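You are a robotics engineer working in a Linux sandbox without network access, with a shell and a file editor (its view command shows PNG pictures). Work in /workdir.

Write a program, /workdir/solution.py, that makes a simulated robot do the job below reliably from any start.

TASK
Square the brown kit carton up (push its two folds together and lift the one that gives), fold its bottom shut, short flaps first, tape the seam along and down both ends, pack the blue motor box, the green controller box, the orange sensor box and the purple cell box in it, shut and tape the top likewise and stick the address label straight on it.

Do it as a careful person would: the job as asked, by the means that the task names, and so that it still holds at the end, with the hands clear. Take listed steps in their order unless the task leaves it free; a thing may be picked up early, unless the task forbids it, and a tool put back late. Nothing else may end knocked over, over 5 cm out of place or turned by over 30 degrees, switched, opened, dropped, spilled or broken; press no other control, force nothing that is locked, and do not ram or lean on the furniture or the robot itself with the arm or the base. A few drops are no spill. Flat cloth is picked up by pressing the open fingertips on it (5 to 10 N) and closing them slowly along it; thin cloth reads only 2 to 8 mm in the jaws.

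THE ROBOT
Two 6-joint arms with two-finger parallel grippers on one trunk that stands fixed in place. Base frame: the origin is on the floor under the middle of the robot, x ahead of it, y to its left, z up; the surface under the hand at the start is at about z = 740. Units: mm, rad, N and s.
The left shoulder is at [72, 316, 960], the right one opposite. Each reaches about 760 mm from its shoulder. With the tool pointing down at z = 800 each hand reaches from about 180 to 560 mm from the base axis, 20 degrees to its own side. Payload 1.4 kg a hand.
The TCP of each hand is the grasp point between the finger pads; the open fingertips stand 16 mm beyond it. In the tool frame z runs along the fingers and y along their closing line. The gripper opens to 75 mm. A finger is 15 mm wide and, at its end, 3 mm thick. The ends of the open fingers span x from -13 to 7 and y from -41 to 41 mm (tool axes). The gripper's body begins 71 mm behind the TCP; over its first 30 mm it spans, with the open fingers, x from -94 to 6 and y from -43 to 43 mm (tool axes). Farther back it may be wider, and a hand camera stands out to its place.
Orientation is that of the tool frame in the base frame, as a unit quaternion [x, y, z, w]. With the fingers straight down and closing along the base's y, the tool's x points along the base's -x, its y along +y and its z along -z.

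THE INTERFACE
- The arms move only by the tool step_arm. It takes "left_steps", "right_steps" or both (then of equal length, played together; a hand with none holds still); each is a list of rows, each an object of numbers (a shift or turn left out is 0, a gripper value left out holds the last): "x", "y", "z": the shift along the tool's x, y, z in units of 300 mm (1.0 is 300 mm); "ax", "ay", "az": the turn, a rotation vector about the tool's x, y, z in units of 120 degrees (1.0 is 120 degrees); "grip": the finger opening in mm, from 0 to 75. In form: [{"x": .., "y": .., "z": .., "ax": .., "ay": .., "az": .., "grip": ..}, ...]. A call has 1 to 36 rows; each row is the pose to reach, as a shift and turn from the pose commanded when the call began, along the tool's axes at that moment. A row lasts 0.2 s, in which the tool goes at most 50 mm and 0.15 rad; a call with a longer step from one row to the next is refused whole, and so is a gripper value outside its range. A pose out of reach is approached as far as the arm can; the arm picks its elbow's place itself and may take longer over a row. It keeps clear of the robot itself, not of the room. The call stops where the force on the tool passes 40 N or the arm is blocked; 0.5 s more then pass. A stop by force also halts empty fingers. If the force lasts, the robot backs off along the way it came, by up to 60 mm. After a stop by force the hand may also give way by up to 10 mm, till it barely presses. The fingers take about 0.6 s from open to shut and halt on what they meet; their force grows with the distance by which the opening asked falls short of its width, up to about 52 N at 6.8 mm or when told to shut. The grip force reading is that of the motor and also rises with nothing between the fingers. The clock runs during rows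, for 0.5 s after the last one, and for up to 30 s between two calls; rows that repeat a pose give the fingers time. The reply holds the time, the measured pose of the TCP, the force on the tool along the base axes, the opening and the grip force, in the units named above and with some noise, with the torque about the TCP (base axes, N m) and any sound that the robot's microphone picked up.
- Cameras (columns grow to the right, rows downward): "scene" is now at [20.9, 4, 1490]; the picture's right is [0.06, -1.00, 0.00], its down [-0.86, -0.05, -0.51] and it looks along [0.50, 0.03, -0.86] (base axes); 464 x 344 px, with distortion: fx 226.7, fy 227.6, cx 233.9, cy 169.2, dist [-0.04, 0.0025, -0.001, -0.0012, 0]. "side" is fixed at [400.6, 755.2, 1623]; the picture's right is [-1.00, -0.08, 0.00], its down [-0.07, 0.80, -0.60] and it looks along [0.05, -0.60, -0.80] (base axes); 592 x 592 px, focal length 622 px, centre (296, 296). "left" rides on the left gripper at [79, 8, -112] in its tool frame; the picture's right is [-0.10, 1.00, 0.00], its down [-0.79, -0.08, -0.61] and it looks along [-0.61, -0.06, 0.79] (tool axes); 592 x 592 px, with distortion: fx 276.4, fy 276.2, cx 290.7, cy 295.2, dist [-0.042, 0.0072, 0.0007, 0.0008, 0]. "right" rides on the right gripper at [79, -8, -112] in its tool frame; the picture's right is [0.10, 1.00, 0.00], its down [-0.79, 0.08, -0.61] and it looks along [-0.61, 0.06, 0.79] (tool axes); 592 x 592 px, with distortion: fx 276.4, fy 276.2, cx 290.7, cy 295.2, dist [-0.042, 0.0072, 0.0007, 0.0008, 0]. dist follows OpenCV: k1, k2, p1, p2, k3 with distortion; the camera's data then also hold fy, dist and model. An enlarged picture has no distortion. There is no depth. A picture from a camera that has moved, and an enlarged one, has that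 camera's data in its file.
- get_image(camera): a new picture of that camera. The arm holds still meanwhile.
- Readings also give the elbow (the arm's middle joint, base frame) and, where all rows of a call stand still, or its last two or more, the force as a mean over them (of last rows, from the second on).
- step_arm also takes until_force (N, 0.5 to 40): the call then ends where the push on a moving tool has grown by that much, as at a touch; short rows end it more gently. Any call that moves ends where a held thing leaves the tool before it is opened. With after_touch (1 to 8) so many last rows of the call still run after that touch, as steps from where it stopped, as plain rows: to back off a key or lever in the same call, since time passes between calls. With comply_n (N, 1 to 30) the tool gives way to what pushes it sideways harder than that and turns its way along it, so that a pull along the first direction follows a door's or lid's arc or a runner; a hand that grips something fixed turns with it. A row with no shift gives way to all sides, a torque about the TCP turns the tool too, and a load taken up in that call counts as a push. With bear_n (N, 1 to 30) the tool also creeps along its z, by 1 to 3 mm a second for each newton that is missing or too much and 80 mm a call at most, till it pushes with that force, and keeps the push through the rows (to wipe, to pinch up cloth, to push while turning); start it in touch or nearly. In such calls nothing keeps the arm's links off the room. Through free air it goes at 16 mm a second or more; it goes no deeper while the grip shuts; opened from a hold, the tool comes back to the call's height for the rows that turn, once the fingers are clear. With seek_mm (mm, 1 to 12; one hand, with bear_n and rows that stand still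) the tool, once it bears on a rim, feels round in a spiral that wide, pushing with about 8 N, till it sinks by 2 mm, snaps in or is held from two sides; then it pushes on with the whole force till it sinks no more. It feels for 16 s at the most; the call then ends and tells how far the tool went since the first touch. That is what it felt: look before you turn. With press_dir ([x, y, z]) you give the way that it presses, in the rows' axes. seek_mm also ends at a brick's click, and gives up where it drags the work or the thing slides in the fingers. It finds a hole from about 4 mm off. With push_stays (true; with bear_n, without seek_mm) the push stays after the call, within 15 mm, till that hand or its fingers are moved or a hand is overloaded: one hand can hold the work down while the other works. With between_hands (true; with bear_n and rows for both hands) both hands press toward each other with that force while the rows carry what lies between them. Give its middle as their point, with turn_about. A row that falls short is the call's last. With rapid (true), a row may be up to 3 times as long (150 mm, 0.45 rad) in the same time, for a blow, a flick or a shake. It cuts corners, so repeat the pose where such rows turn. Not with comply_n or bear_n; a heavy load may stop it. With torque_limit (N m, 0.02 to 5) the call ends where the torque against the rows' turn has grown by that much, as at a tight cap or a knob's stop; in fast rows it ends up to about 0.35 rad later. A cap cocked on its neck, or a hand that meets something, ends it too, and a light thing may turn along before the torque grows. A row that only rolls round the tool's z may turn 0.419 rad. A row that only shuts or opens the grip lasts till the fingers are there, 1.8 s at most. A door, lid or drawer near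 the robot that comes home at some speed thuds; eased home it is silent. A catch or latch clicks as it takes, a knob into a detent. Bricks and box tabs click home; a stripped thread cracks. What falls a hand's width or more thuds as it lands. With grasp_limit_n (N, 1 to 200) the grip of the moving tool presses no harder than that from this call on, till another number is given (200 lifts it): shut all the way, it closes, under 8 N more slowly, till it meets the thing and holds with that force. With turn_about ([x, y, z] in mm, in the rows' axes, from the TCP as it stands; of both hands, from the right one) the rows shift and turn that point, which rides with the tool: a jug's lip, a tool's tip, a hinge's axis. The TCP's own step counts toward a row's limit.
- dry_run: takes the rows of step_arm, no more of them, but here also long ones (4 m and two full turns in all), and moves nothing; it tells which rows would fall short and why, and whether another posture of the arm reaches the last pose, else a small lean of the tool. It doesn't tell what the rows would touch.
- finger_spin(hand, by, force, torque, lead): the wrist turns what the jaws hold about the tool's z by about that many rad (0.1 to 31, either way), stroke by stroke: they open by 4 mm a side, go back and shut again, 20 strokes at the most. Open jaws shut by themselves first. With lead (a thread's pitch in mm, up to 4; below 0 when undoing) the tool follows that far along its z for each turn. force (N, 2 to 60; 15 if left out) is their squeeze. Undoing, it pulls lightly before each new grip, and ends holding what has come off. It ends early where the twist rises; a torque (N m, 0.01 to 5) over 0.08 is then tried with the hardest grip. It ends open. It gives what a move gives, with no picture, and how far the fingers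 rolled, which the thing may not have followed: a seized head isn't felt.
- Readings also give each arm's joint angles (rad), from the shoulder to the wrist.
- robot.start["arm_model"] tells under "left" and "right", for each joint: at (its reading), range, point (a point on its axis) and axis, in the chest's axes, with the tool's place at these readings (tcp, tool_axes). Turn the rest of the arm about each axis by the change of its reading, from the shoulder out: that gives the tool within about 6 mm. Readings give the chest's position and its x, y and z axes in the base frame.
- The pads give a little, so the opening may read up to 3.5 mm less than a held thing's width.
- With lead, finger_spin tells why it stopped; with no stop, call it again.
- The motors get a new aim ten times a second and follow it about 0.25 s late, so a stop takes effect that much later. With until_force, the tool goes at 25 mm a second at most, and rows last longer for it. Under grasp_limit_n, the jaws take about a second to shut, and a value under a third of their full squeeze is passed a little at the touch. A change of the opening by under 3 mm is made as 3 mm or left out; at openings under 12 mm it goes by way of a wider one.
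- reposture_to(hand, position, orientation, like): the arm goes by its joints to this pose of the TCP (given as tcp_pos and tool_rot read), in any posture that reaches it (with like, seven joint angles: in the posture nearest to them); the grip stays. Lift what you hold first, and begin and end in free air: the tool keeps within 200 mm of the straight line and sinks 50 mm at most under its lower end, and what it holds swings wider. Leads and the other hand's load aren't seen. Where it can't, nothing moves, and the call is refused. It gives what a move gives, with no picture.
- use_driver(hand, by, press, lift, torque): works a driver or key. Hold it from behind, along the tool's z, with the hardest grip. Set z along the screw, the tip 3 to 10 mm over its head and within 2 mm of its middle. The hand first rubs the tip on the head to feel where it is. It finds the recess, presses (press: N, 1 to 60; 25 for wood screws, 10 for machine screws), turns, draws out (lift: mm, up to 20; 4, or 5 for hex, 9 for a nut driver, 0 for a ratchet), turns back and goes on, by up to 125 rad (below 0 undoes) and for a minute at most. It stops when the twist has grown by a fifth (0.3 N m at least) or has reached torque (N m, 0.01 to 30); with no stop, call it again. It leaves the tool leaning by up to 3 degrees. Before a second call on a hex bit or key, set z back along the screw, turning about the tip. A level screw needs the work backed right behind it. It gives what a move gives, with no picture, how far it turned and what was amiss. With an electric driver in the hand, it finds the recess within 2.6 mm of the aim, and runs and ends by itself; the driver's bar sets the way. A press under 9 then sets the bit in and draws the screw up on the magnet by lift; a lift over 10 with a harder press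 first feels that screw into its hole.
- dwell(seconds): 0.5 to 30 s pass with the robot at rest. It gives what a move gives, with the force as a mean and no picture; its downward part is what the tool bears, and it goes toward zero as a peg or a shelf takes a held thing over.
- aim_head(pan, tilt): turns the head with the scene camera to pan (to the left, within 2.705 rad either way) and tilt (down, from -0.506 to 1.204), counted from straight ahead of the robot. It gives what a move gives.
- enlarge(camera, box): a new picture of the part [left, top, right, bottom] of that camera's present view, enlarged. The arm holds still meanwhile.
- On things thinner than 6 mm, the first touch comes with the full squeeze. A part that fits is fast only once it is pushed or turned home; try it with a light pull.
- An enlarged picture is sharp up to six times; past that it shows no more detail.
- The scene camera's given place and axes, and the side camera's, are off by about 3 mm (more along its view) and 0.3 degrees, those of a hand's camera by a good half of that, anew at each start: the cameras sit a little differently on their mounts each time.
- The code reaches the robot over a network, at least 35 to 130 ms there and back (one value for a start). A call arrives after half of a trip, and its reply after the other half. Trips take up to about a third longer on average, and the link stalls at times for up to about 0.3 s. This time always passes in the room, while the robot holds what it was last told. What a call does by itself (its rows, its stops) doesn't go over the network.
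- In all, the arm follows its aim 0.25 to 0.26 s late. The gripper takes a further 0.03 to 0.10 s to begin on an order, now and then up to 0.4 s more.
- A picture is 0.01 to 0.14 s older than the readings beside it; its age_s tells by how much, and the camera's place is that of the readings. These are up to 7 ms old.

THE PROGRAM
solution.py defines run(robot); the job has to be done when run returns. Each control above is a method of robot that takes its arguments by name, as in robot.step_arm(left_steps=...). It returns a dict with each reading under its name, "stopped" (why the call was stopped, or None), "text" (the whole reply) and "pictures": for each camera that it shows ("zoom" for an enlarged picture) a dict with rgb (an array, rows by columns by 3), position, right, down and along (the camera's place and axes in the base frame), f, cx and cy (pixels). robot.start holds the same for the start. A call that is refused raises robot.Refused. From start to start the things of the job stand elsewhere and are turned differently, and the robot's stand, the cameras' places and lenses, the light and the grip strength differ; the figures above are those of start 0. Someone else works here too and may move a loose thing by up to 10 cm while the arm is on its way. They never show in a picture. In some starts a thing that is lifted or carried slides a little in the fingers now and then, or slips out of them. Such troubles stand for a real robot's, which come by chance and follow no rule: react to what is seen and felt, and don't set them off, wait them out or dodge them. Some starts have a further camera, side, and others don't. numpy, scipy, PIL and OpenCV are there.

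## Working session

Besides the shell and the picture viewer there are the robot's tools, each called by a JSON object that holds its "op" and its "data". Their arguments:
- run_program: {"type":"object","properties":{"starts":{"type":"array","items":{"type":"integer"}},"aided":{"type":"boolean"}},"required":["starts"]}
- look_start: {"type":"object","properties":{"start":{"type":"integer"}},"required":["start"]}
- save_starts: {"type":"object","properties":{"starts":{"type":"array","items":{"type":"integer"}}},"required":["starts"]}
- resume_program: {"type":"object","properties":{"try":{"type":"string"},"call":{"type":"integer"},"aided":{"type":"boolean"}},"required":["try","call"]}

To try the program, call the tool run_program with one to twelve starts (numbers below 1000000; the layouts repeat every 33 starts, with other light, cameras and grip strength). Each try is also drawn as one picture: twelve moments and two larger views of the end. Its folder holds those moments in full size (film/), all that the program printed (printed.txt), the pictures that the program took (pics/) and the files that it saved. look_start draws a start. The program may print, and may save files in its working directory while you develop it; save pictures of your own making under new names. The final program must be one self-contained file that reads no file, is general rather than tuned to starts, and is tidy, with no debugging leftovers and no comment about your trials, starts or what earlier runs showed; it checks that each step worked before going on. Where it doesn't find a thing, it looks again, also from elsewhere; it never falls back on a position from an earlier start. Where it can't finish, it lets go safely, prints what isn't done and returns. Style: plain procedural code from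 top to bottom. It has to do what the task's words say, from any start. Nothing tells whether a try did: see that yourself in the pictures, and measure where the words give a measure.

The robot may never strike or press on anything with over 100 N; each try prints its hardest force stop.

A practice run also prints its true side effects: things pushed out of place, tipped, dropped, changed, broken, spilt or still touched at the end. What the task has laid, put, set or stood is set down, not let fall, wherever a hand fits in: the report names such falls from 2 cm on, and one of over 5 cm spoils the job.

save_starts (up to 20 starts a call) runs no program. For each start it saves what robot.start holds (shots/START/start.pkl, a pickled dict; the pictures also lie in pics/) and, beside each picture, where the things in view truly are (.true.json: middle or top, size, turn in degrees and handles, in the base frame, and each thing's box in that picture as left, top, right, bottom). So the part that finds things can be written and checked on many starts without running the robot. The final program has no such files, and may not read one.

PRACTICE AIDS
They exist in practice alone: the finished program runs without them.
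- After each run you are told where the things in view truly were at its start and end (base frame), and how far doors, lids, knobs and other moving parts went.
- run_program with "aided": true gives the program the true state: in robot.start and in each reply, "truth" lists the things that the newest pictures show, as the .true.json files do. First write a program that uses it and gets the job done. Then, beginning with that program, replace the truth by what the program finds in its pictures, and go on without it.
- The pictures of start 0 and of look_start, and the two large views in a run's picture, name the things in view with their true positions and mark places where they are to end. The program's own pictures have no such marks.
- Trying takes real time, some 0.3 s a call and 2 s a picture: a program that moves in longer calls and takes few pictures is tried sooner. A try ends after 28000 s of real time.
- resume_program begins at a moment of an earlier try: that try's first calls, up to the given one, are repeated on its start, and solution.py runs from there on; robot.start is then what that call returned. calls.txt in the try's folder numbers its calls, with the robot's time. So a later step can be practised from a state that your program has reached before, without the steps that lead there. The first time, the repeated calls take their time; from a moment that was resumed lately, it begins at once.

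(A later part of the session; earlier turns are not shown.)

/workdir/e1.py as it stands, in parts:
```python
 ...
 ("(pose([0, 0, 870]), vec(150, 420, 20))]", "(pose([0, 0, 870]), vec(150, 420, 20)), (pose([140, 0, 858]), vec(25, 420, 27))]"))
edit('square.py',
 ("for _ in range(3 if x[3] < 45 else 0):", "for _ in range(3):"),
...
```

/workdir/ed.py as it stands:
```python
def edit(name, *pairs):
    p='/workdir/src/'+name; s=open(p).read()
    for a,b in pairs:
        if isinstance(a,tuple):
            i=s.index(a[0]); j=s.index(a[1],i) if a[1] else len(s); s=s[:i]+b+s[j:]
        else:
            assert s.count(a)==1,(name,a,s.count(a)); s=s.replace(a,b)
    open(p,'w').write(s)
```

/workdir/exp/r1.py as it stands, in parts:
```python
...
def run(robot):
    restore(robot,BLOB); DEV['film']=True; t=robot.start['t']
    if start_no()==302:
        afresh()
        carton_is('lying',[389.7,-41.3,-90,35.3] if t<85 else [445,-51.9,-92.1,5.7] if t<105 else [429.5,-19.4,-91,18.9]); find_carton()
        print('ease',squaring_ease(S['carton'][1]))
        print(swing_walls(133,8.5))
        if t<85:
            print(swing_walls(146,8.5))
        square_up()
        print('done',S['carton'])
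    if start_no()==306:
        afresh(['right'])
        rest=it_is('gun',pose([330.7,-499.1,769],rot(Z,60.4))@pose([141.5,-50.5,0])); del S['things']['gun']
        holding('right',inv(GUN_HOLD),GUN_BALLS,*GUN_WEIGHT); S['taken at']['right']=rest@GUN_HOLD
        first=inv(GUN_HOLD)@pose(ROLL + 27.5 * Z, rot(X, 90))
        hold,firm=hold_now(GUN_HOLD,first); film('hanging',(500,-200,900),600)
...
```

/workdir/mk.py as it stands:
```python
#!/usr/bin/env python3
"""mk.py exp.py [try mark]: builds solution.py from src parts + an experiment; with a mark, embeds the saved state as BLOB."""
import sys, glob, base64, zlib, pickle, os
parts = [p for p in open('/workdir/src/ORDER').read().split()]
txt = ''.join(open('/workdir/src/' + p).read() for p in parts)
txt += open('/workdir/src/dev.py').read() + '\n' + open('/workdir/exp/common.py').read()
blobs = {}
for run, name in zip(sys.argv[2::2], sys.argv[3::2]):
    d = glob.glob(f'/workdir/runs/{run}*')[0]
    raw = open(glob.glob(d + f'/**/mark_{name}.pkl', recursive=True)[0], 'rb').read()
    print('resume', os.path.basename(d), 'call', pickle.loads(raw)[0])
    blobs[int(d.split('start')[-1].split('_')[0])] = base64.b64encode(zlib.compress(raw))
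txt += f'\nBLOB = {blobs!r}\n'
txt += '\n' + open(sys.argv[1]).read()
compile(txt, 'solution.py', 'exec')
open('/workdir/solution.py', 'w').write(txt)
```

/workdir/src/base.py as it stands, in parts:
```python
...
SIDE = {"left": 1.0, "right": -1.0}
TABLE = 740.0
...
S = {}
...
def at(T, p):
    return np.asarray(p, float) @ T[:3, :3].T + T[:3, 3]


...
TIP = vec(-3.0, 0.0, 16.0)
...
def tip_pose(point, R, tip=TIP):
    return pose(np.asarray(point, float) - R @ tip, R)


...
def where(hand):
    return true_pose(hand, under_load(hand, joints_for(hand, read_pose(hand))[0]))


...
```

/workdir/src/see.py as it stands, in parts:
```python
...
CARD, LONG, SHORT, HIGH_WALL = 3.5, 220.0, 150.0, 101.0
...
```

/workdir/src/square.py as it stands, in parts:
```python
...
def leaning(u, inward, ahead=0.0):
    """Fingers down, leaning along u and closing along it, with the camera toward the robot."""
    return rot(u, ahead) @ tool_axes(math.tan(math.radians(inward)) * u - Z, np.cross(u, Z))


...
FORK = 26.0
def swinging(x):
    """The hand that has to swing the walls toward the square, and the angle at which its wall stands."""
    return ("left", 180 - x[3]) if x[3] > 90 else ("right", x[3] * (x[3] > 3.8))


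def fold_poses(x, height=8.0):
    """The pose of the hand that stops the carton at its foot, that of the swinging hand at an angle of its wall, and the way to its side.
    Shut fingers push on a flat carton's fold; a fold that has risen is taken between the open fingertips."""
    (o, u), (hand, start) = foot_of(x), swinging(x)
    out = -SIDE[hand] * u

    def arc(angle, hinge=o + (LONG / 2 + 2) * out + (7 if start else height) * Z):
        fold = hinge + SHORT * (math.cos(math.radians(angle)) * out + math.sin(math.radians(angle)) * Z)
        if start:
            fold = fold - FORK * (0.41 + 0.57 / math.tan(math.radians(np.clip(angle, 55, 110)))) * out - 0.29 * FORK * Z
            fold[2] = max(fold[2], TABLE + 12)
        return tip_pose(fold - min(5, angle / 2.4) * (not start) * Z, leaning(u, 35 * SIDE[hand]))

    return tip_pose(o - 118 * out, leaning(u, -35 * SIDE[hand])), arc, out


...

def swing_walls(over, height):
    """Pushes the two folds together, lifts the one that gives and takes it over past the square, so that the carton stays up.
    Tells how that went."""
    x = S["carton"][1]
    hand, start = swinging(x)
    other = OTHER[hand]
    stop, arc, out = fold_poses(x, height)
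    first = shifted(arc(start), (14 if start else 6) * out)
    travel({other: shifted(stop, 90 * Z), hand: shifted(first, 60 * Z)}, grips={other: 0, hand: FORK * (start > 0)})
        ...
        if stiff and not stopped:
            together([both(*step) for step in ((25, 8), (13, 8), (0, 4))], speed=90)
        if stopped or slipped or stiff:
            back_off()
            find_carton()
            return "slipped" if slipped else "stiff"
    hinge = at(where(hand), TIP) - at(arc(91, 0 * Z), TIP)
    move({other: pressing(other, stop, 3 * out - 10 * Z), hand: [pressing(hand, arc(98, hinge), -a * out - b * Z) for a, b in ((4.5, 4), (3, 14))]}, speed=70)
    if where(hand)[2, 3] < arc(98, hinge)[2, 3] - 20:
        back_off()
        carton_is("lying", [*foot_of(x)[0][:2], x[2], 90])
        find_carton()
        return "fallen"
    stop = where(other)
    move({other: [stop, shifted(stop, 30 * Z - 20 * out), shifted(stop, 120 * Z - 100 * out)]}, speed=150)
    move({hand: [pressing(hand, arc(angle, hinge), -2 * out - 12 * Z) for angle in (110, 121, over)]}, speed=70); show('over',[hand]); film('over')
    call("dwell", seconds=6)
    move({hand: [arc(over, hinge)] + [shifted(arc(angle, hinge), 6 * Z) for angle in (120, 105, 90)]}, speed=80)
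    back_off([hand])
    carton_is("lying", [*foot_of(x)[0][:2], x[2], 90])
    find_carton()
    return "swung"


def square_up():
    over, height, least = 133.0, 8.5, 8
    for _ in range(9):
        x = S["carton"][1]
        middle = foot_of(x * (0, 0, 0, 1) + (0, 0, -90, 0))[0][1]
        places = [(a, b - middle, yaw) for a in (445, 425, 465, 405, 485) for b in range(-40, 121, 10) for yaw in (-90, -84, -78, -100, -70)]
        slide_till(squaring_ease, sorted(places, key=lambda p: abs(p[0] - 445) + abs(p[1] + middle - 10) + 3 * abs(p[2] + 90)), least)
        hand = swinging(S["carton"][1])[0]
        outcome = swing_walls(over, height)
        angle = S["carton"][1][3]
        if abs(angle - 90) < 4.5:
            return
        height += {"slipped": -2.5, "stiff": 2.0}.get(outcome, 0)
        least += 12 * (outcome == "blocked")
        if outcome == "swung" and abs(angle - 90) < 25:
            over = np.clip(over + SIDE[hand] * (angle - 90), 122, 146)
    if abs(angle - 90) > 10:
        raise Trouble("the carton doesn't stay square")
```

```bash
cd /workdir; grep -v "^lags\|^tips" runs/100_start302/out.txt | cut -c1-210 | head -70; ls runs/100_start302 | grep "^s0"
```

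```text
[60] SEEN lying [389.6 -41.3 -89.9  35.4] share 0.98 TRUE lying [389.5 -42.6 -89.8  36.1] rms 0.5 err [ 0.1  1.2 -0.2 -0.7]
ease 3.3112025473734117
[62] stayed [-0.1 -0.  -0.  -0. ] 0.99 was [ 0.  -0.1 -0.  -0. ] 0.98
[65] touch l tip [393.5 137.7 743.2] off [ 30.9 -42.1  53.9] roff [-14.   -3.7   1.9] F [ 3.4 -0.4 19.7] w 0.0 m 1.04 
[65] touch r tip [ 390.6 -188.8  825.8] off [ 1.4 -7.2 -0.1] roff [-0.7 -0.2 -0.3] F [-1.4 -3.   0.5] w 26.2 m 0.84 
start 35.41716803858915 hinge 107.45191498480047 73.80065963514642 stop -118.0661353619674 743.4325114197501
[66] arc[(np.float64(92.0), np.float64(4.888888888888889))] 17.3 r tip [ 411.2 -175.3  748.8] off [0. 0. 0.] roff [0. 0. 0.] F [ 1.1 -2.7  1.6] w 26.2 m 1.09 stopped in row 13 (right hand): the force on the too
[72] SEEN lying [403.8  -3.  -87.1  14.2] share 0.92 
stiff
[74] stayed [-0.   0.2  0.1 -0. ] 0.88 was [ 0.   0.1  0.  -0. ] 0.90
[78] touch l tip [399.3 182.5 745.1] off [ 26.8 -38.3  51.8] roff [-13.3  -3.3   2.3] F [-1.4 -0.6 18. ] w 0.0 m 1.05 
[78] touch r tip [ 412.7 -165.2  773.9] off [  1.9 -10.7   0.3] roff [-1.3 -0.2 -0.6] F [-2.9 -4.3  1.4] w 26.4 m 0.90 
start 14.174145990960536 hinge 110.76249282121458 21.85221703364664 stop -113.77114637826325 745.7593813988533
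[79] arc[(np.float64(92.0), np.float64(4.888888888888889))] 4.2 r tip [ 436.8 -125.5  749.3] off [  30.4 -120.7  -14.1] roff [-19.9  -3.4  -5.8] F [ -0.1 -33.1  13.8] w 29.1 m 0.87 
[82] over r tip [439.2 -26.2 753.2] off [33.2  7.9 47.4] roff [ 7.3 -4.1 -0.8] F [-0.4 -7.9 12.2] w 29.6 m 0.73 
[84] over carton ([410.0, 207.0, 744.0], -84.0, 1) bw=178.0 lw=2.0 rw=2.0
[92] SEEN lying [419.6  42.8 -85.3  13.6] share 0.88 
swung
slide till [419.6  42.8 -85.3  13.6] [445.  -62.9 -90.   13.6] 25.0
[94] stayed [ 0.  -0.1 -0.   0.1] 0.85 was [-0.  -0.2 -0.   0.1] 0.82
[96] slid l tip [455.5  81.6 751.9] off [-1.   8.6 18.9] roff [0.8 0.8 0.1] F [-3.3  4.   8.3] w 0.0 m 0.50 
[96] slid r tip [412.3 -97.9 755.5] off [ 5.2 26.5 21.4] roff [ 5.5 -0.7 -0.2] F [1.4 3.7 7.9] w 0.0 m 0.79 
[97] slid carton ([445.0, 13.0, 742.0], -91.0, 0) bw=178.0 lw=2.0 rw=2.0
[102] SEEN lying [444.5 -60.7 -90.6   5. ] share 0.94 
[104] stayed [-0.2  0.6 -0.1  0. ] 0.99 was [ 0.1  0.2  0.1 -0.1] 0.94
[108] touch l tip [452.5 132.3 743.3] off [ 36.6 -42.6  66.7] roff [-13.8  -4.7   2.4] F [ 0.4 -1.3 19.8] w 0.0 m 0.81 
[108] touch r tip [ 444.6 -218.9  752.6] off [ 2.7 -4.9  1.5] roff [-0.7 -0.7  0.1] F [ 0.5 -1.9  0.9] w 26.2 m 0.78 
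start 5.002833464970271 hinge 104.52150665141623 0.6078398792013786 stop -118.51742391025607 743.5271326714308
[109] arc[(np.float64(92.0), np.float64(4.888888888888889))] 1.8 r tip [ 468.5 -191.6  746.8] off [  22.1 -137.2  -15.2] roff [-24.8  -2.6  -5.9] F [ -4.  -30.2  11.8] w 28.1 m 0.76 
[112] over r tip [ 475.8 -157.4  749.1] off [0. 0. 0.] roff [0. 0. 0.] F [-0.7 -1.2  0.2] w 26.0 m 0.63 stopped in row 6 (right hand): the force on the tool passed its limit 
[113] over carton ([456.0, 87.0, 742.0], -86.0, 0) bw=178.0 lw=2.0 rw=2.0
[121] SEEN lying [460.   61.5 -87.7   4.6] share 0.99 
slide till [460.   61.5 -87.7   4.6] [445.  -64.8 -90.    4.6] 25.0
[123] stayed [-0.2 -0.8 -0.4  0. ] 0.97 was [-0.3 -0.8 -0.5  0. ] 0.98
[125] slid l tip [413.7  80.8 752.2] off [ 5.4  6.7 17.4] roff [ 0.2 -0.6  0.4] F [2.8 1.8 5.9] w 0.0 m 0.73 
[125] slid r tip [414.4 -96.3 755.5] off [16.1 29.7 22. ] roff [ 6.1 -2.8 -0.3] F [3.2 5.2 8.1] w 0.0 m 0.79 
[126] slid carton ([442.0, 14.0, 742.0], -90.0, 0) bw=178.0 lw=2.0 rw=2.0
[133] SEEN lying [442.8 -65.1 -90.7   4.7] share 0.99 
[135] stayed [ 0.1  0.6 -0.1 -0.1] 0.99 was [ 0.1  0.   0.  -0. ] 0.99
[139] touch l tip [447.2 126.4 743.7] off [ 36.3 -44.8  66.2] roff [-14.4  -4.5   1.9] F [ 3.6 -0.1 18.9] w 0.0 m 0.84 
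[139] touch r tip [ 442.3 -224.8  752.5] off [ 2.2 -6.4  1.1] roff [-0.7 -0.1 -0.5] F [ 0.8 -2.9  1.6] w 26.2 m 0.78 
start 4.6874638021634905 hinge 106.0532735295678 0.5344014721828216 stop -118.55660302313173 743.707289034305
[140] arc[(np.float64(92.0), np.float64(4.888888888888889))] 1.1 r tip [ 476.1 -175.5  749.2] off [  32.4 -115.1  -12.7] roff [-18.7  -4.6  -5.4] F [  2.8 -26.8  11.1] w 28.4 m 0.78 
[143] over r tip [ 486.4 -134.4  749.8] off [ 34.2 -34.9  43.8] roff [-3.3 -4.5 -3.6] F [  0.1 -11.6  18.2] w 26.2 m 0.60 
[144] over carton ([459.0, 107.0, 742.0], -84.0, 0) bw=178.0 lw=2.0 rw=2.0
[150] SEEN lying [464.1  77.5 -85.2   5.1] share 0.96 
slide till [464.1  77.5 -85.2   5.1] [445.  -64.7 -90.    5.1] 25.0
[152] stayed [-0.2 -0.  -0.2  0. ] 0.94 was [-0.3 -0.4 -0.4 -0. ] 0.96
[154] slid l tip [415.7  80.7 751.8] off [ 6.7  6.8 16.9] roff [ 0.3 -0.8  0.7] F [-0.7  4.   8.2] w 0.0 m 0.73 
[154] slid r tip [415.  -98.  755.7] off [17.5 28.2 22.2] roff [ 5.6 -2.7 -0. ] F [2.  3.5 8.4] w 0.0 m 0.80 
[155] slid carton ([444.0, 11.0, 742.0], -90.0, 0) bw=178.0 lw=2.0 rw=2.0
[160] SEEN lying [444.8 -62.1 -90.1   5.2] share 0.98 
[162] stayed [-0.1  0.5 -0.  -0. ] 0.99 was [ 0.1  0.1  0.1 -0.1] 0.97
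[166] touch l tip [447.4 130.5 743.7] off [ 37.3 -43.7  65.8] roff [-14.1  -4.3   2. ] F [-1.5 -0.4 18.7] w 0.0 m 0.86 
[166] touch r tip [ 445.6 -221.8  752.1] off [ 1.8 -6.4  1.5] roff [-0.6 -0.2 -0.5] F [ 2.6 -1.8  1.5] w 26.0 m 0.75 
start 5.154054582248347 hinge 106.06332579472047 0.11509437914867249 stop -118.91636289887096 743.6247181218404
[167] arc[(np.float64(92.0), np.float64(4.888888888888889))] 0.2 r tip [ 468.9 -194.8  747. ] off [  23.8 -137.4  -14.9] roff [-25.   -2.9  -6. ] F [ -3.  -28.8  14.9] w 27.9 m 0.75 
[170] over r tip [ 474.2 -165.1  748.7] off [0. 0. 0.] roff [0. 0. 0.] F [-2.2 -0.5 -0.4] w 26.0 m 0.62 stopped in row 6 (right hand): the force on the tool passed its limit 
[171] over carton ([451.0, 81.0, 743.0], -85.0, 1) bw=178.0 lw=2.0 rw=2.0
[179] SEEN lying [456.2  60.1 -84.9   4.7] share 0.98 
slide till [456.2  60.1 -84.9   4.7] [445.  -64.8 -90.    4.7] 25.0
[181] stayed [-0.1 -0.7 -0.4  0. ] 0.96 was [-0.1 -0.7 -0.4  0. ] 0.98
[183] slid l tip [415.8  77.3 752.5] off [ 5.2  3.6 17.5] roff [-0.3 -0.7  0.5] F [1.6 1.2 6.1] w 0.0 m 0.73 
[183] slid r tip [412.9 -96.9 755.8] off [14.3 29.1 22.2] roff [ 6.3 -2.9 -0.1] F [3.5 4.7 6.5] w 0.0 m 0.79 
[184] slid carton ([444.0, 9.0, 742.0], -90.0, 0) bw=178.0 lw=2.0 rw=2.0
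[189] SEEN lying [444.5 -64.1 -89.8   5.3] share 0.96 
[191] stayed [ 0.1  0.6 -0.1 -0.1] 1.00 was [ 0.1  0.2  0.1 -0.1] 0.97
[194] touch l tip [447.5 129.3 743.8] off [ 37.8 -43.8  66.1] roff [-14.   -4.9   1.9] F [-0.7 -0.8 19.7] w 0.0 m 0.86 
[194] touch r tip [ 445.3 -221.2  752.5] off [ 1.2 -3.8  0.2] roff [-0.8 -0.1 -0.2] F [ 1.7 -0.9  1.9] w 26.2 m 0.74 
start 5.250173163711062 hinge 103.46806428453432 0.47105414345162444 stop -119.64622044437115 743.6128283853209
s0084_over.png
s0097_slid.png
s0113_over.png
s0126_slid.png
s0144_over.png
s0155_slid.png
s0171_over.png
s0184_slid.png
s0199_over.png
s0212_slid.png
s0230_over.png
s0243_slid.png
s0259_over.png
s0272_slid.png
s0288_over.png
s0301_slid.png
s0318_over.png
s0331_slid.png
s0348_over.png
```

View /workdir/runs/100_start302/film.png

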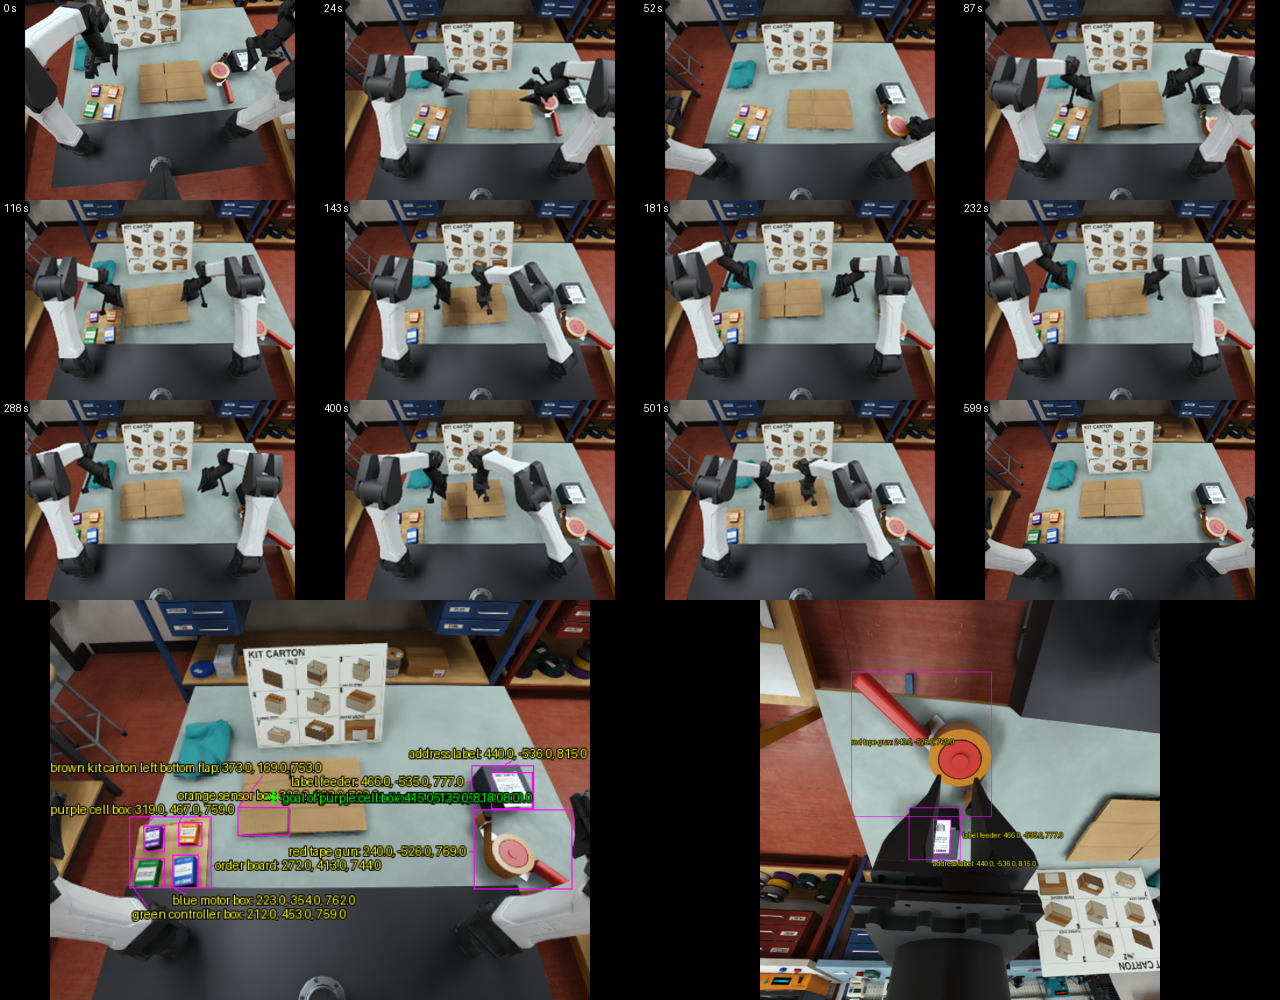

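```bash
cd /workdir; python3 - <<'E'
from ed import edit
edit('square.py',
('x[3] * (x[3] > 3.8))','x[3] * (x[3] > 4))'),
(('    def arc(angle, hinge=o + (LONG / 2 + 2) * out + (7 if start','    return tip_pose(o - 118 * out'),
'''    def arc(angle, hinge=o + (LONG / 2 + 2) * out + (7.5 if start else height) * Z):
        fold = hinge + SHORT * (math.cos(math.radians(angle)) * out + math.sin(math.radians(angle)) * Z)
        astride = FORK * ((0.41 + 0.57 / math.tan(math.radians(np.clip(angle, 55, 110)))) * out + 0.29 * Z)
        return tip_pose(fold - (astride if start else min(5, angle / 2.4) * Z), leaning(u, 35 * SIDE[hand]))

'''),
('if where(hand)[2, 3] < arc(98, hinge)[2, 3] - 20:','if at(where(hand), TIP)[2] < TABLE + SHORT - 20:'))
E
./mk.py exp/r1.py 099_start302 step0 099_start306 long1 099_start299 orange
```

```text
resume 099_start302 call 56
resume 099_start306 call 408
resume 099_start299 call 324
```

{"op": "resume_program", "data": {"try": "099_start302", "call": 71, "aided": true}}

```text
start 302: the program ran to its end; ended at 198 s after 65 calls; force stops 0; side effects: none; picture: runs/101_start302/film.png
truly, at the start (base frame, mm): brown kit carton middle [395.0, -30.0, 742.0], turned -92.0 degrees; blue motor box middle [240.0, 245.0, 762.0], turned 82.0 degrees; brown kit carton inside top [351.0, -29.0, 818.0], turned -92.0 degrees; green controller box middle [263.0, 343.0, 759.0], turned 75.0 degrees; orange sensor box middle [346.0, 224.0, 760.0], turned 73.0 degrees; purple cell box middle [368.0, 322.0, 759.0], turned 84.0 degrees; address label middle [440.0, -536.0, 815.0], turned -88.0 degrees; order board middle [307.0, 283.0, 744.0], turned 79.0 degrees; red tape gun middle [372.0, -389.0, 769.0], turned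 -2.0 degrees; brown kit carton left bottom flap middle [311.0, 7.0, 748.0], turned to 0.0 degrees (shut 90.0, open 0.0); brown kit carton left wall middle [396.0, 5.0, 748.0], turned to 2.0 degrees (shut 90.0, open 0.0); label feeder middle [466.0, -535.0, 777.0], turned -88.0 degrees; brown kit carton front bottom flap middle [306.0, -28.0, 742.0], turned to 0.0 degrees (shut 90.0, open 0.0); brown kit carton left top flap middle [481.0, 2.0, 748.0], turned to 0.0 degrees (shut 90.0, open 0.0); brown kit carton right bottom flap middle [305.0, -213.0, 744.0], turned to -0.0 degrees (shut 90.0, open 0.0); brown kit carton front top flap middle [484.0, -33.0, 742.0], turned to 0.0 degrees (shut 90.0, open 0.0)
truly, at the end (base frame, mm): brown kit carton middle [445.0, 33.0, 742.0], turned -91.0 degrees; blue motor box middle [240.0, 246.0, 762.0], turned 82.0 degrees; brown kit carton inside top [401.0, 34.0, 818.0], turned -91.0 degrees; green controller box middle [262.0, 343.0, 759.0], turned 75.0 degrees; orange sensor box middle [346.0, 225.0, 760.0], turned 73.0 degrees; purple cell box middle [367.0, 323.0, 759.0], turned 84.0 degrees; address label middle [440.0, -536.0, 815.0], turned -88.0 degrees; red tape gun middle [240.0, -526.0, 769.0], turned 47.0 degrees; label feeder middle [466.0, -535.0, 777.0], turned -88.0 degrees; order board middle [307.0, 284.0, 744.0], turned 79.0 degrees; brown kit carton left bottom flap middle [363.0, 149.0, 819.0], turned to -0.1 degrees (shut 90.0, open 0.0)
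truly, parts that move: brown kit carton left bottom flap turns from 90 (shut) to 0 (open) degrees: 0 at the start, -0.1 to 0 on the way, -0.1 at the end; brown kit carton left wall turns from 90 (shut) to 0 (open) degrees: 2 at the start, 2 to 135 on the way, 130.7 at the end; brown kit carton front bottom flap turns from 90 (shut) to 0 (open) degrees: 0 at the start, 0 to 0.9 on the way, 0.4 at the end; brown kit carton left top flap turns from 90 (shut) to 0 (open) degrees: 0 at the start, 0 to 3.1 on the way, 1.3 at the end; brown kit carton right bottom flap turns from 90 (shut) to 0 (open) degrees: -0 at the start, -0.1 to -0 on the way, -0.1 at the end; brown kit carton front top flap turns from 90 (shut) to 0 (open) degrees: 0 at the start, 0 to 0.2 on the way, 0.2 at the end; brown kit carton back bottom flap turns from 90 (shut) to 0 (open) degrees: 0.2 at the start, 0.2 to 0.2 on the way, 0.2 at the end; brown kit carton right wall turns from 90 (shut) to 0 (open) degrees: 36 at the start, 2 to 135 on the way, 130.7 at the end
```

```bash
cd /workdir; d=$(ls -d runs/*_start302 | tail -1); grep -v "^lags\|^tips" $d/out.txt | cut -c1-210 | head -50
```

```text
[60] SEEN lying [389.5 -41.3 -89.9  35.4] share 0.99 TRUE lying [389.5 -42.6 -89.8  36.1] rms 0.5 err [ 0.   1.3 -0.1 -0.7]
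ease 3.3550962160538345
[62] stayed [ 0.  0. -0. -0.] 0.99 was [ 0.  -0.1 -0.  -0. ] 0.99
[66] touch l tip [394.1 138.6 743.2] off [ 31.2 -41.7  53.9] roff [-13.6  -3.3   2. ] F [ 1.3 -1.9 16.8] w 0.0 m 1.04 
[66] touch r tip [ 388.4 -189.6  824.3] off [-0.7 -7.9 -1.5] roff [-1.   0.2 -0.3] F [ 0.2 -2.8  0.3] w 26.2 m 0.84 
start 35.44982718257693 hinge 108.19560314217719 744.8390049748155 stop -118.71803058191122 743.3613780927403
[67] arc[(np.float64(92.0), np.float64(4.888888888888889))] -88.2 r tip [388.6 -63.1 891.5] off [2.4 0.2 6.7] roff [ 0.7 -0.4 -0.5] F [-3.2 -2.6  1. ] w 25.5 m 0.85 
[70] over r tip [381.   19.2 848.9] off [13.9 16.3 48.1] roff [ 7.5 -2.  -0.2] F [-1.3 -5.7 12.6] w 25.3 m 0.84 
[72] over carton ([382.0, 22.0, 742.0], -91.0, 0) bw=45.0 ltf=1.3 lw=135.0 rw=135.0
[78] SEEN lying [383.6  37.7 -90.   91.1] share 0.91 TRUE lying [384.   36.3 -90.   91.1] rms 0.5 err [-0.4  1.4 -0.  -0. ]
swung
[80] stayed [-0.1 -0.4 -0.2 -0.1] 0.89 was [-0.1 -0.3 -0.1 -0. ] 0.88
[83] touch l tip [381.9 129.7 890. ] off [-1.5  1.1  0.2] roff [ 0.2 -0.1  0. ] F [-3.7  0.6  0.2] w 26.0 m 0.71 
[83] touch r tip [384.6 -79.7 745.4] off [38.8 50.4 59. ] roff [15.4 -4.7 -0.8] F [ 1.7  0.4 20. ] w 0.0 m 1.03 
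start 88.93325194140512 hinge 101.5611384520539 747.5807445529622 stop -116.9875758993616 744.0752970005996
[84] arc[(np.float64(92.0), np.float64(4.888888888888889))] -12.7 l tip [378.6 115.  887.9] off [-0.9  1.2  0.8] roff [ 0.1 -0.  -0.2] F [-1.7  1.4 -0.1] w 26.0 m 0.74 
[87] over l tip [357.8  28.6 779.9] off [0.1 2.5 3.1] roff [0.  0.1 0. ] F [-0.3  0.2  1.6] w 26.0 m 1.02 
[88] over carton ([368.0, 41.0, 742.0], -86.0, 0) bw=168.7 lw=11.3 rw=11.3
[94] SEEN lying [374.9 -27.4 -85.9  26.9] share 0.98 TRUE lying [373.8 -27.9 -85.8  28.2] rms 0.4 err [ 1.   0.6 -0.1 -1.3]
swung
slide till [374.9 -27.4 -85.9  26.9] [445.  -56.9 -90.   26.9] 25.0
[96] stayed [-0.6 -0.2 -0.2 -0. ] 0.99 was [-0.4 -0.3 -0.2  0. ] 0.98
[98] slid l tip [413.3  82.7 752. ] off [-17.2   0.9  16.8] roff [-0.7  3.5 -0.1] F [-5.7  2.3  7.2] w 0.0 m 0.73 
[98] slid r tip [ 413.9 -102.   754.9] off [-13.1  10.   17.4] roff [2.5 2.7 0.3] F [-4.3  0.2  6.8] w 0.0 m 0.78 
[99] slid carton ([446.0, 19.0, 742.0], -92.0, 0) bw=178.0 lw=2.0 rw=2.0
[104] SEEN lying [444.4 -51.5 -91.7  17.9] share 0.94 
[106] stayed [ 0.1  0.4  0.  -0. ] 0.89 was [ 0.  0.  0. -0.] 0.94
[110] touch l tip [453.3 137.5 743.3] off [ 34.2 -42.6  66.6] roff [-13.3  -3.9   2.3] F [-0.5 -0.3 20.9] w 0.0 m 0.78 
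[110] touch r tip [ 440.4 -207.9  784.7] off [ 1.3 -6.4  0.8] roff [-0.8 -0.3 -0. ] F [-0.7 -2.4  1.2] w 26.2 m 0.81 
start 17.85324095397432 hinge 106.11374051133541 746.2038610474793 stop -118.82750838694429 743.5234412794849
[111] arc[(np.float64(92.0), np.float64(4.888888888888889))] -97.9 r tip [444.9 -64.1 891. ] off [ 3.7 -4.6  6.8] roff [ 0.6 -0.9 -0.2] F [-2.  -1.5  1.8] w 25.5 m 0.62 
[114] over r tip [439.   18.1 848.3] off [14.7 13.9 54.6] roff [ 7.2 -2.9 -0.4] F [-1.4 -5.7 12.9] w 25.7 m 0.53 
[115] over carton ([439.0, 21.0, 742.0], -93.0, 0) bw=45.0 ltf=1.3 lw=135.0 rw=135.0
[121] SEEN lying [446.   36.1 -91.2  91.1] share 0.88 
done ('lying', array([446. ,  36.1, -91.2,  91.1]))
```

```bash
cd /workdir; python3 - <<'E'
from ed import edit
edit('square.py',
('def swing_walls(over, height):','def swing_walls(height):'),
('for angle in (110, 121, over)]','for angle in (110, 121, 133)]'),
('[arc(over, hinge)] +','[arc(133, hinge)] +'),
('    over, height, least = 133.0, 8.5, 8','    height, least = 8.5, 8'),
('''        hand = swinging(S["carton"][1])[0]
        outcome = swing_walls(over, height)''','''        outcome = swing_walls(height)'''),
('''        if outcome == "swung" and abs(angle - 90) < 25:
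            over = np.clip(over + SIDE[hand] * (angle - 90), 122, 146)
''',''))
E
sed -i 's/swing_walls(133,8.5)/swing_walls(8.5)/; s/swing_walls(146,8.5)/swing_walls(8.5)/' exp/r1.py
./mk.py exp/r1.py 099_start302 step0 099_start306 long1 099_start299 orange
```

```text
resume 099_start302 call 56
resume 099_start306 call 408
resume 099_start299 call 324
```

{"op": "resume_program", "data": {"try": "099_start302", "call": 84, "aided": true}}

```text
start 302: the program ran to its end; ended at 201 s after 56 calls; force stops 0; side effects: none; picture: runs/102_start302/film.png
truly, at the start (base frame, mm): brown kit carton middle [395.0, -30.0, 742.0], turned -92.0 degrees; blue motor box middle [240.0, 245.0, 762.0], turned 82.0 degrees; brown kit carton inside top [351.0, -29.0, 818.0], turned -92.0 degrees; green controller box middle [263.0, 343.0, 759.0], turned 75.0 degrees; orange sensor box middle [346.0, 224.0, 760.0], turned 73.0 degrees; purple cell box middle [368.0, 322.0, 759.0], turned 84.0 degrees; address label middle [440.0, -536.0, 815.0], turned -88.0 degrees; order board middle [307.0, 283.0, 744.0], turned 79.0 degrees; red tape gun middle [372.0, -389.0, 769.0], turned -2.0 degrees; brown kit carton left bottom flap middle [311.0, 7.0, 748.0], turned to 0.0 degrees (shut 90.0, open 0.0); brown kit carton left wall middle [396.0, 5.0, 748.0], turned to 2.0 degrees (shut 90.0, open 0.0); label feeder middle [466.0, -535.0, 777.0], turned -88.0 degrees; brown kit carton front bottom flap middle [306.0, -28.0, 742.0], turned to 0.0 degrees (shut 90.0, open 0.0); brown kit carton left top flap middle [481.0, 2.0, 748.0], turned to 0.0 degrees (shut 90.0, open 0.0); brown kit carton right bottom flap middle [305.0, -213.0, 744.0],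 turned to -0.0 degrees (shut 90.0, open 0.0); brown kit carton front top flap middle [484.0, -33.0, 742.0], turned to 0.0 degrees (shut 90.0, open 0.0)
truly, at the end (base frame, mm): brown kit carton middle [432.0, 48.0, 742.0], turned -87.0 degrees; blue motor box middle [240.0, 246.0, 762.0], turned 82.0 degrees; brown kit carton inside top [388.0, 46.0, 818.0], turned -87.0 degrees; green controller box middle [262.0, 343.0, 759.0], turned 75.0 degrees; orange sensor box middle [346.0, 225.0, 760.0], turned 73.0 degrees; purple cell box middle [367.0, 322.0, 759.0], turned 84.0 degrees; address label middle [440.0, -536.0, 815.0], turned -88.0 degrees; red tape gun middle [240.0, -526.0, 769.0], turned 47.0 degrees; order board middle [306.0, 284.0, 744.0], turned 79.0 degrees; label feeder middle [466.0, -535.0, 777.0], turned -88.0 degrees; brown kit carton left bottom flap middle [342.0, 158.0, 819.0], turned to -0.1 degrees (shut 90.0, open 0.0); brown kit carton left wall middle [427.0, 162.0, 819.0], turned to 91.6 degrees (shut 90.0, open 0.0)
truly, parts that move: brown kit carton left bottom flap turns from 90 (shut) to 0 (open) degrees: 0 at the start, -0.1 to 0 on the way, -0.1 at the end; brown kit carton left wall turns from 90 (shut) to 0 (open) degrees: 2 at the start, 2 to 135 on the way, 91.6 at the end; brown kit carton front bottom flap turns from 90 (shut) to 0 (open) degrees: 0 at the start, 0 to 0.9 on the way, 0.4 at the end; brown kit carton left top flap turns from 90 (shut) to 0 (open) degrees: 0 at the start, 0 to 3 on the way, 1.3 at the end; brown kit carton right bottom flap turns from 90 (shut) to 0 (open) degrees: -0 at the start, -0.1 to -0 on the way, -0.1 at the end; brown kit carton front top flap turns from 90 (shut) to 0 (open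) degrees: 0 at the start, 0 to 0.1 on the way, 0.1 at the end; brown kit carton back bottom flap turns from 90 (shut) to 0 (open) degrees: 0.2 at the start, 0.2 to 0.2 on the way, 0.2 at the end; brown kit carton right wall turns from 90 (shut) to 0 (open) degrees: 36 at the start, 2 to 135 on the way, 131.8 at the end
```

{"op": "resume_program", "data": {"try": "099_start306", "call": 420, "aided": true}}

```text
start 306: the program ran to its end; ended at 864 s after 122 calls; force stops 0; side effects: none; picture: runs/103_start306/film.png
truly, at the start (base frame, mm): brown kit carton middle [464.0, -26.0, 742.0], turned -92.0 degrees; blue motor box middle [439.0, 160.0, 762.0], turned 100.0 degrees; brown kit carton inside top [419.0, -24.0, 818.0], turned -92.0 degrees; green controller box middle [429.0, 260.0, 759.0], turned 93.0 degrees; orange sensor box middle [546.0, 174.0, 760.0], turned 91.0 degrees; purple cell box middle [535.0, 273.0, 759.0], turned 102.0 degrees; address label middle [476.0, -513.0, 815.0], turned -82.0 degrees; brown kit carton back bottom flap middle [370.0, -173.0, 751.0], turned to 0.0 degrees (shut 90.0, open 0.0); brown kit carton right bottom flap middle [373.0, -208.0, 744.0], turned to -0.0 degrees (shut 90.0, open 0.0); brown kit carton front bottom flap middle [375.0, -23.0, 742.0], turned to 0.0 degrees (shut 90.0, open 0.0); brown kit carton back wall middle [459.0, -176.0, 751.0], turned to 178.0 degrees (shut 90.0, open 0.0); brown kit carton left bottom flap middle [380.0, 12.0, 748.0], turned to 0.0 degrees (shut 90.0, open 0.0); brown kit carton right wall middle [458.0, -211.0, 744.0], turned to 2.0 degrees (shut 90.0, open 0.0); brown kit carton left wall middle [465.0, 9.0, 748.0], turned to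 2.0 degrees (shut 90.0, open 0.0); brown kit carton back top flap middle [548.0, -179.0, 751.0], turned to 0.0 degrees (shut 90.0, open 0.0); brown kit carton front top flap middle [553.0, -29.0, 742.0], turned to 0.0 degrees (shut 90.0, open 0.0)
truly, at the end (base frame, mm): brown kit carton middle [447.0, -112.0, 792.0], turned -157.0 degrees; blue motor box middle [380.0, -106.0, 761.0], turned 116.0 degrees; brown kit carton inside top [417.0, -41.0, 748.0], turned -157.0 degrees; green controller box middle [467.0, -65.0, 758.0], turned 113.0 degrees; orange sensor box middle [358.0, -46.0, 759.0], turned 117.0 degrees; purple cell box middle [427.0, -11.0, 757.0], turned 114.0 degrees; address label middle [419.0, -75.0, 845.0], turned -68.0 degrees; label feeder middle [502.0, -510.0, 777.0], turned -82.0 degrees; red tape gun middle [505.0, -361.0, 769.0], turned 0.0 degrees
truly, parts that move: brown kit carton back bottom flap turns from 90 (shut) to 0 (open) degrees: 0 at the start, 0 to 90.4 on the way, 90 at the end; brown kit carton right bottom flap turns from 90 (shut) to 0 (open) degrees: -0 at the start, -0 to 156.6 on the way, 89.7 at the end; brown kit carton front bottom flap turns from 90 (shut) to 0 (open) degrees: 0 at the start, -0.4 to 90.5 on the way, 90 at the end; brown kit carton back wall turns from 90 (shut) to 0 (open) degrees: 178 at the start, 45 to 178 on the way, 92.6 at the end; brown kit carton left bottom flap turns from 90 (shut) to 0 (open) degrees: 0 at the start, 0 to 158 on the way, 89.7 at the end; brown kit carton right wall turns from 90 (shut) to 0 (open) degrees: 2 at the start, 2 to 135 on the way, 87.4 at the end; brown kit carton left wall turns from 90 (shut) to 0 (open) degrees: 2 at the start, 2 to 135 on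 the way, 87.4 at the end; brown kit carton back top flap turns from 90 (shut) to 0 (open) degrees: 0 at the start, 0 to 90.4 on the way, 89.8 at the end
```

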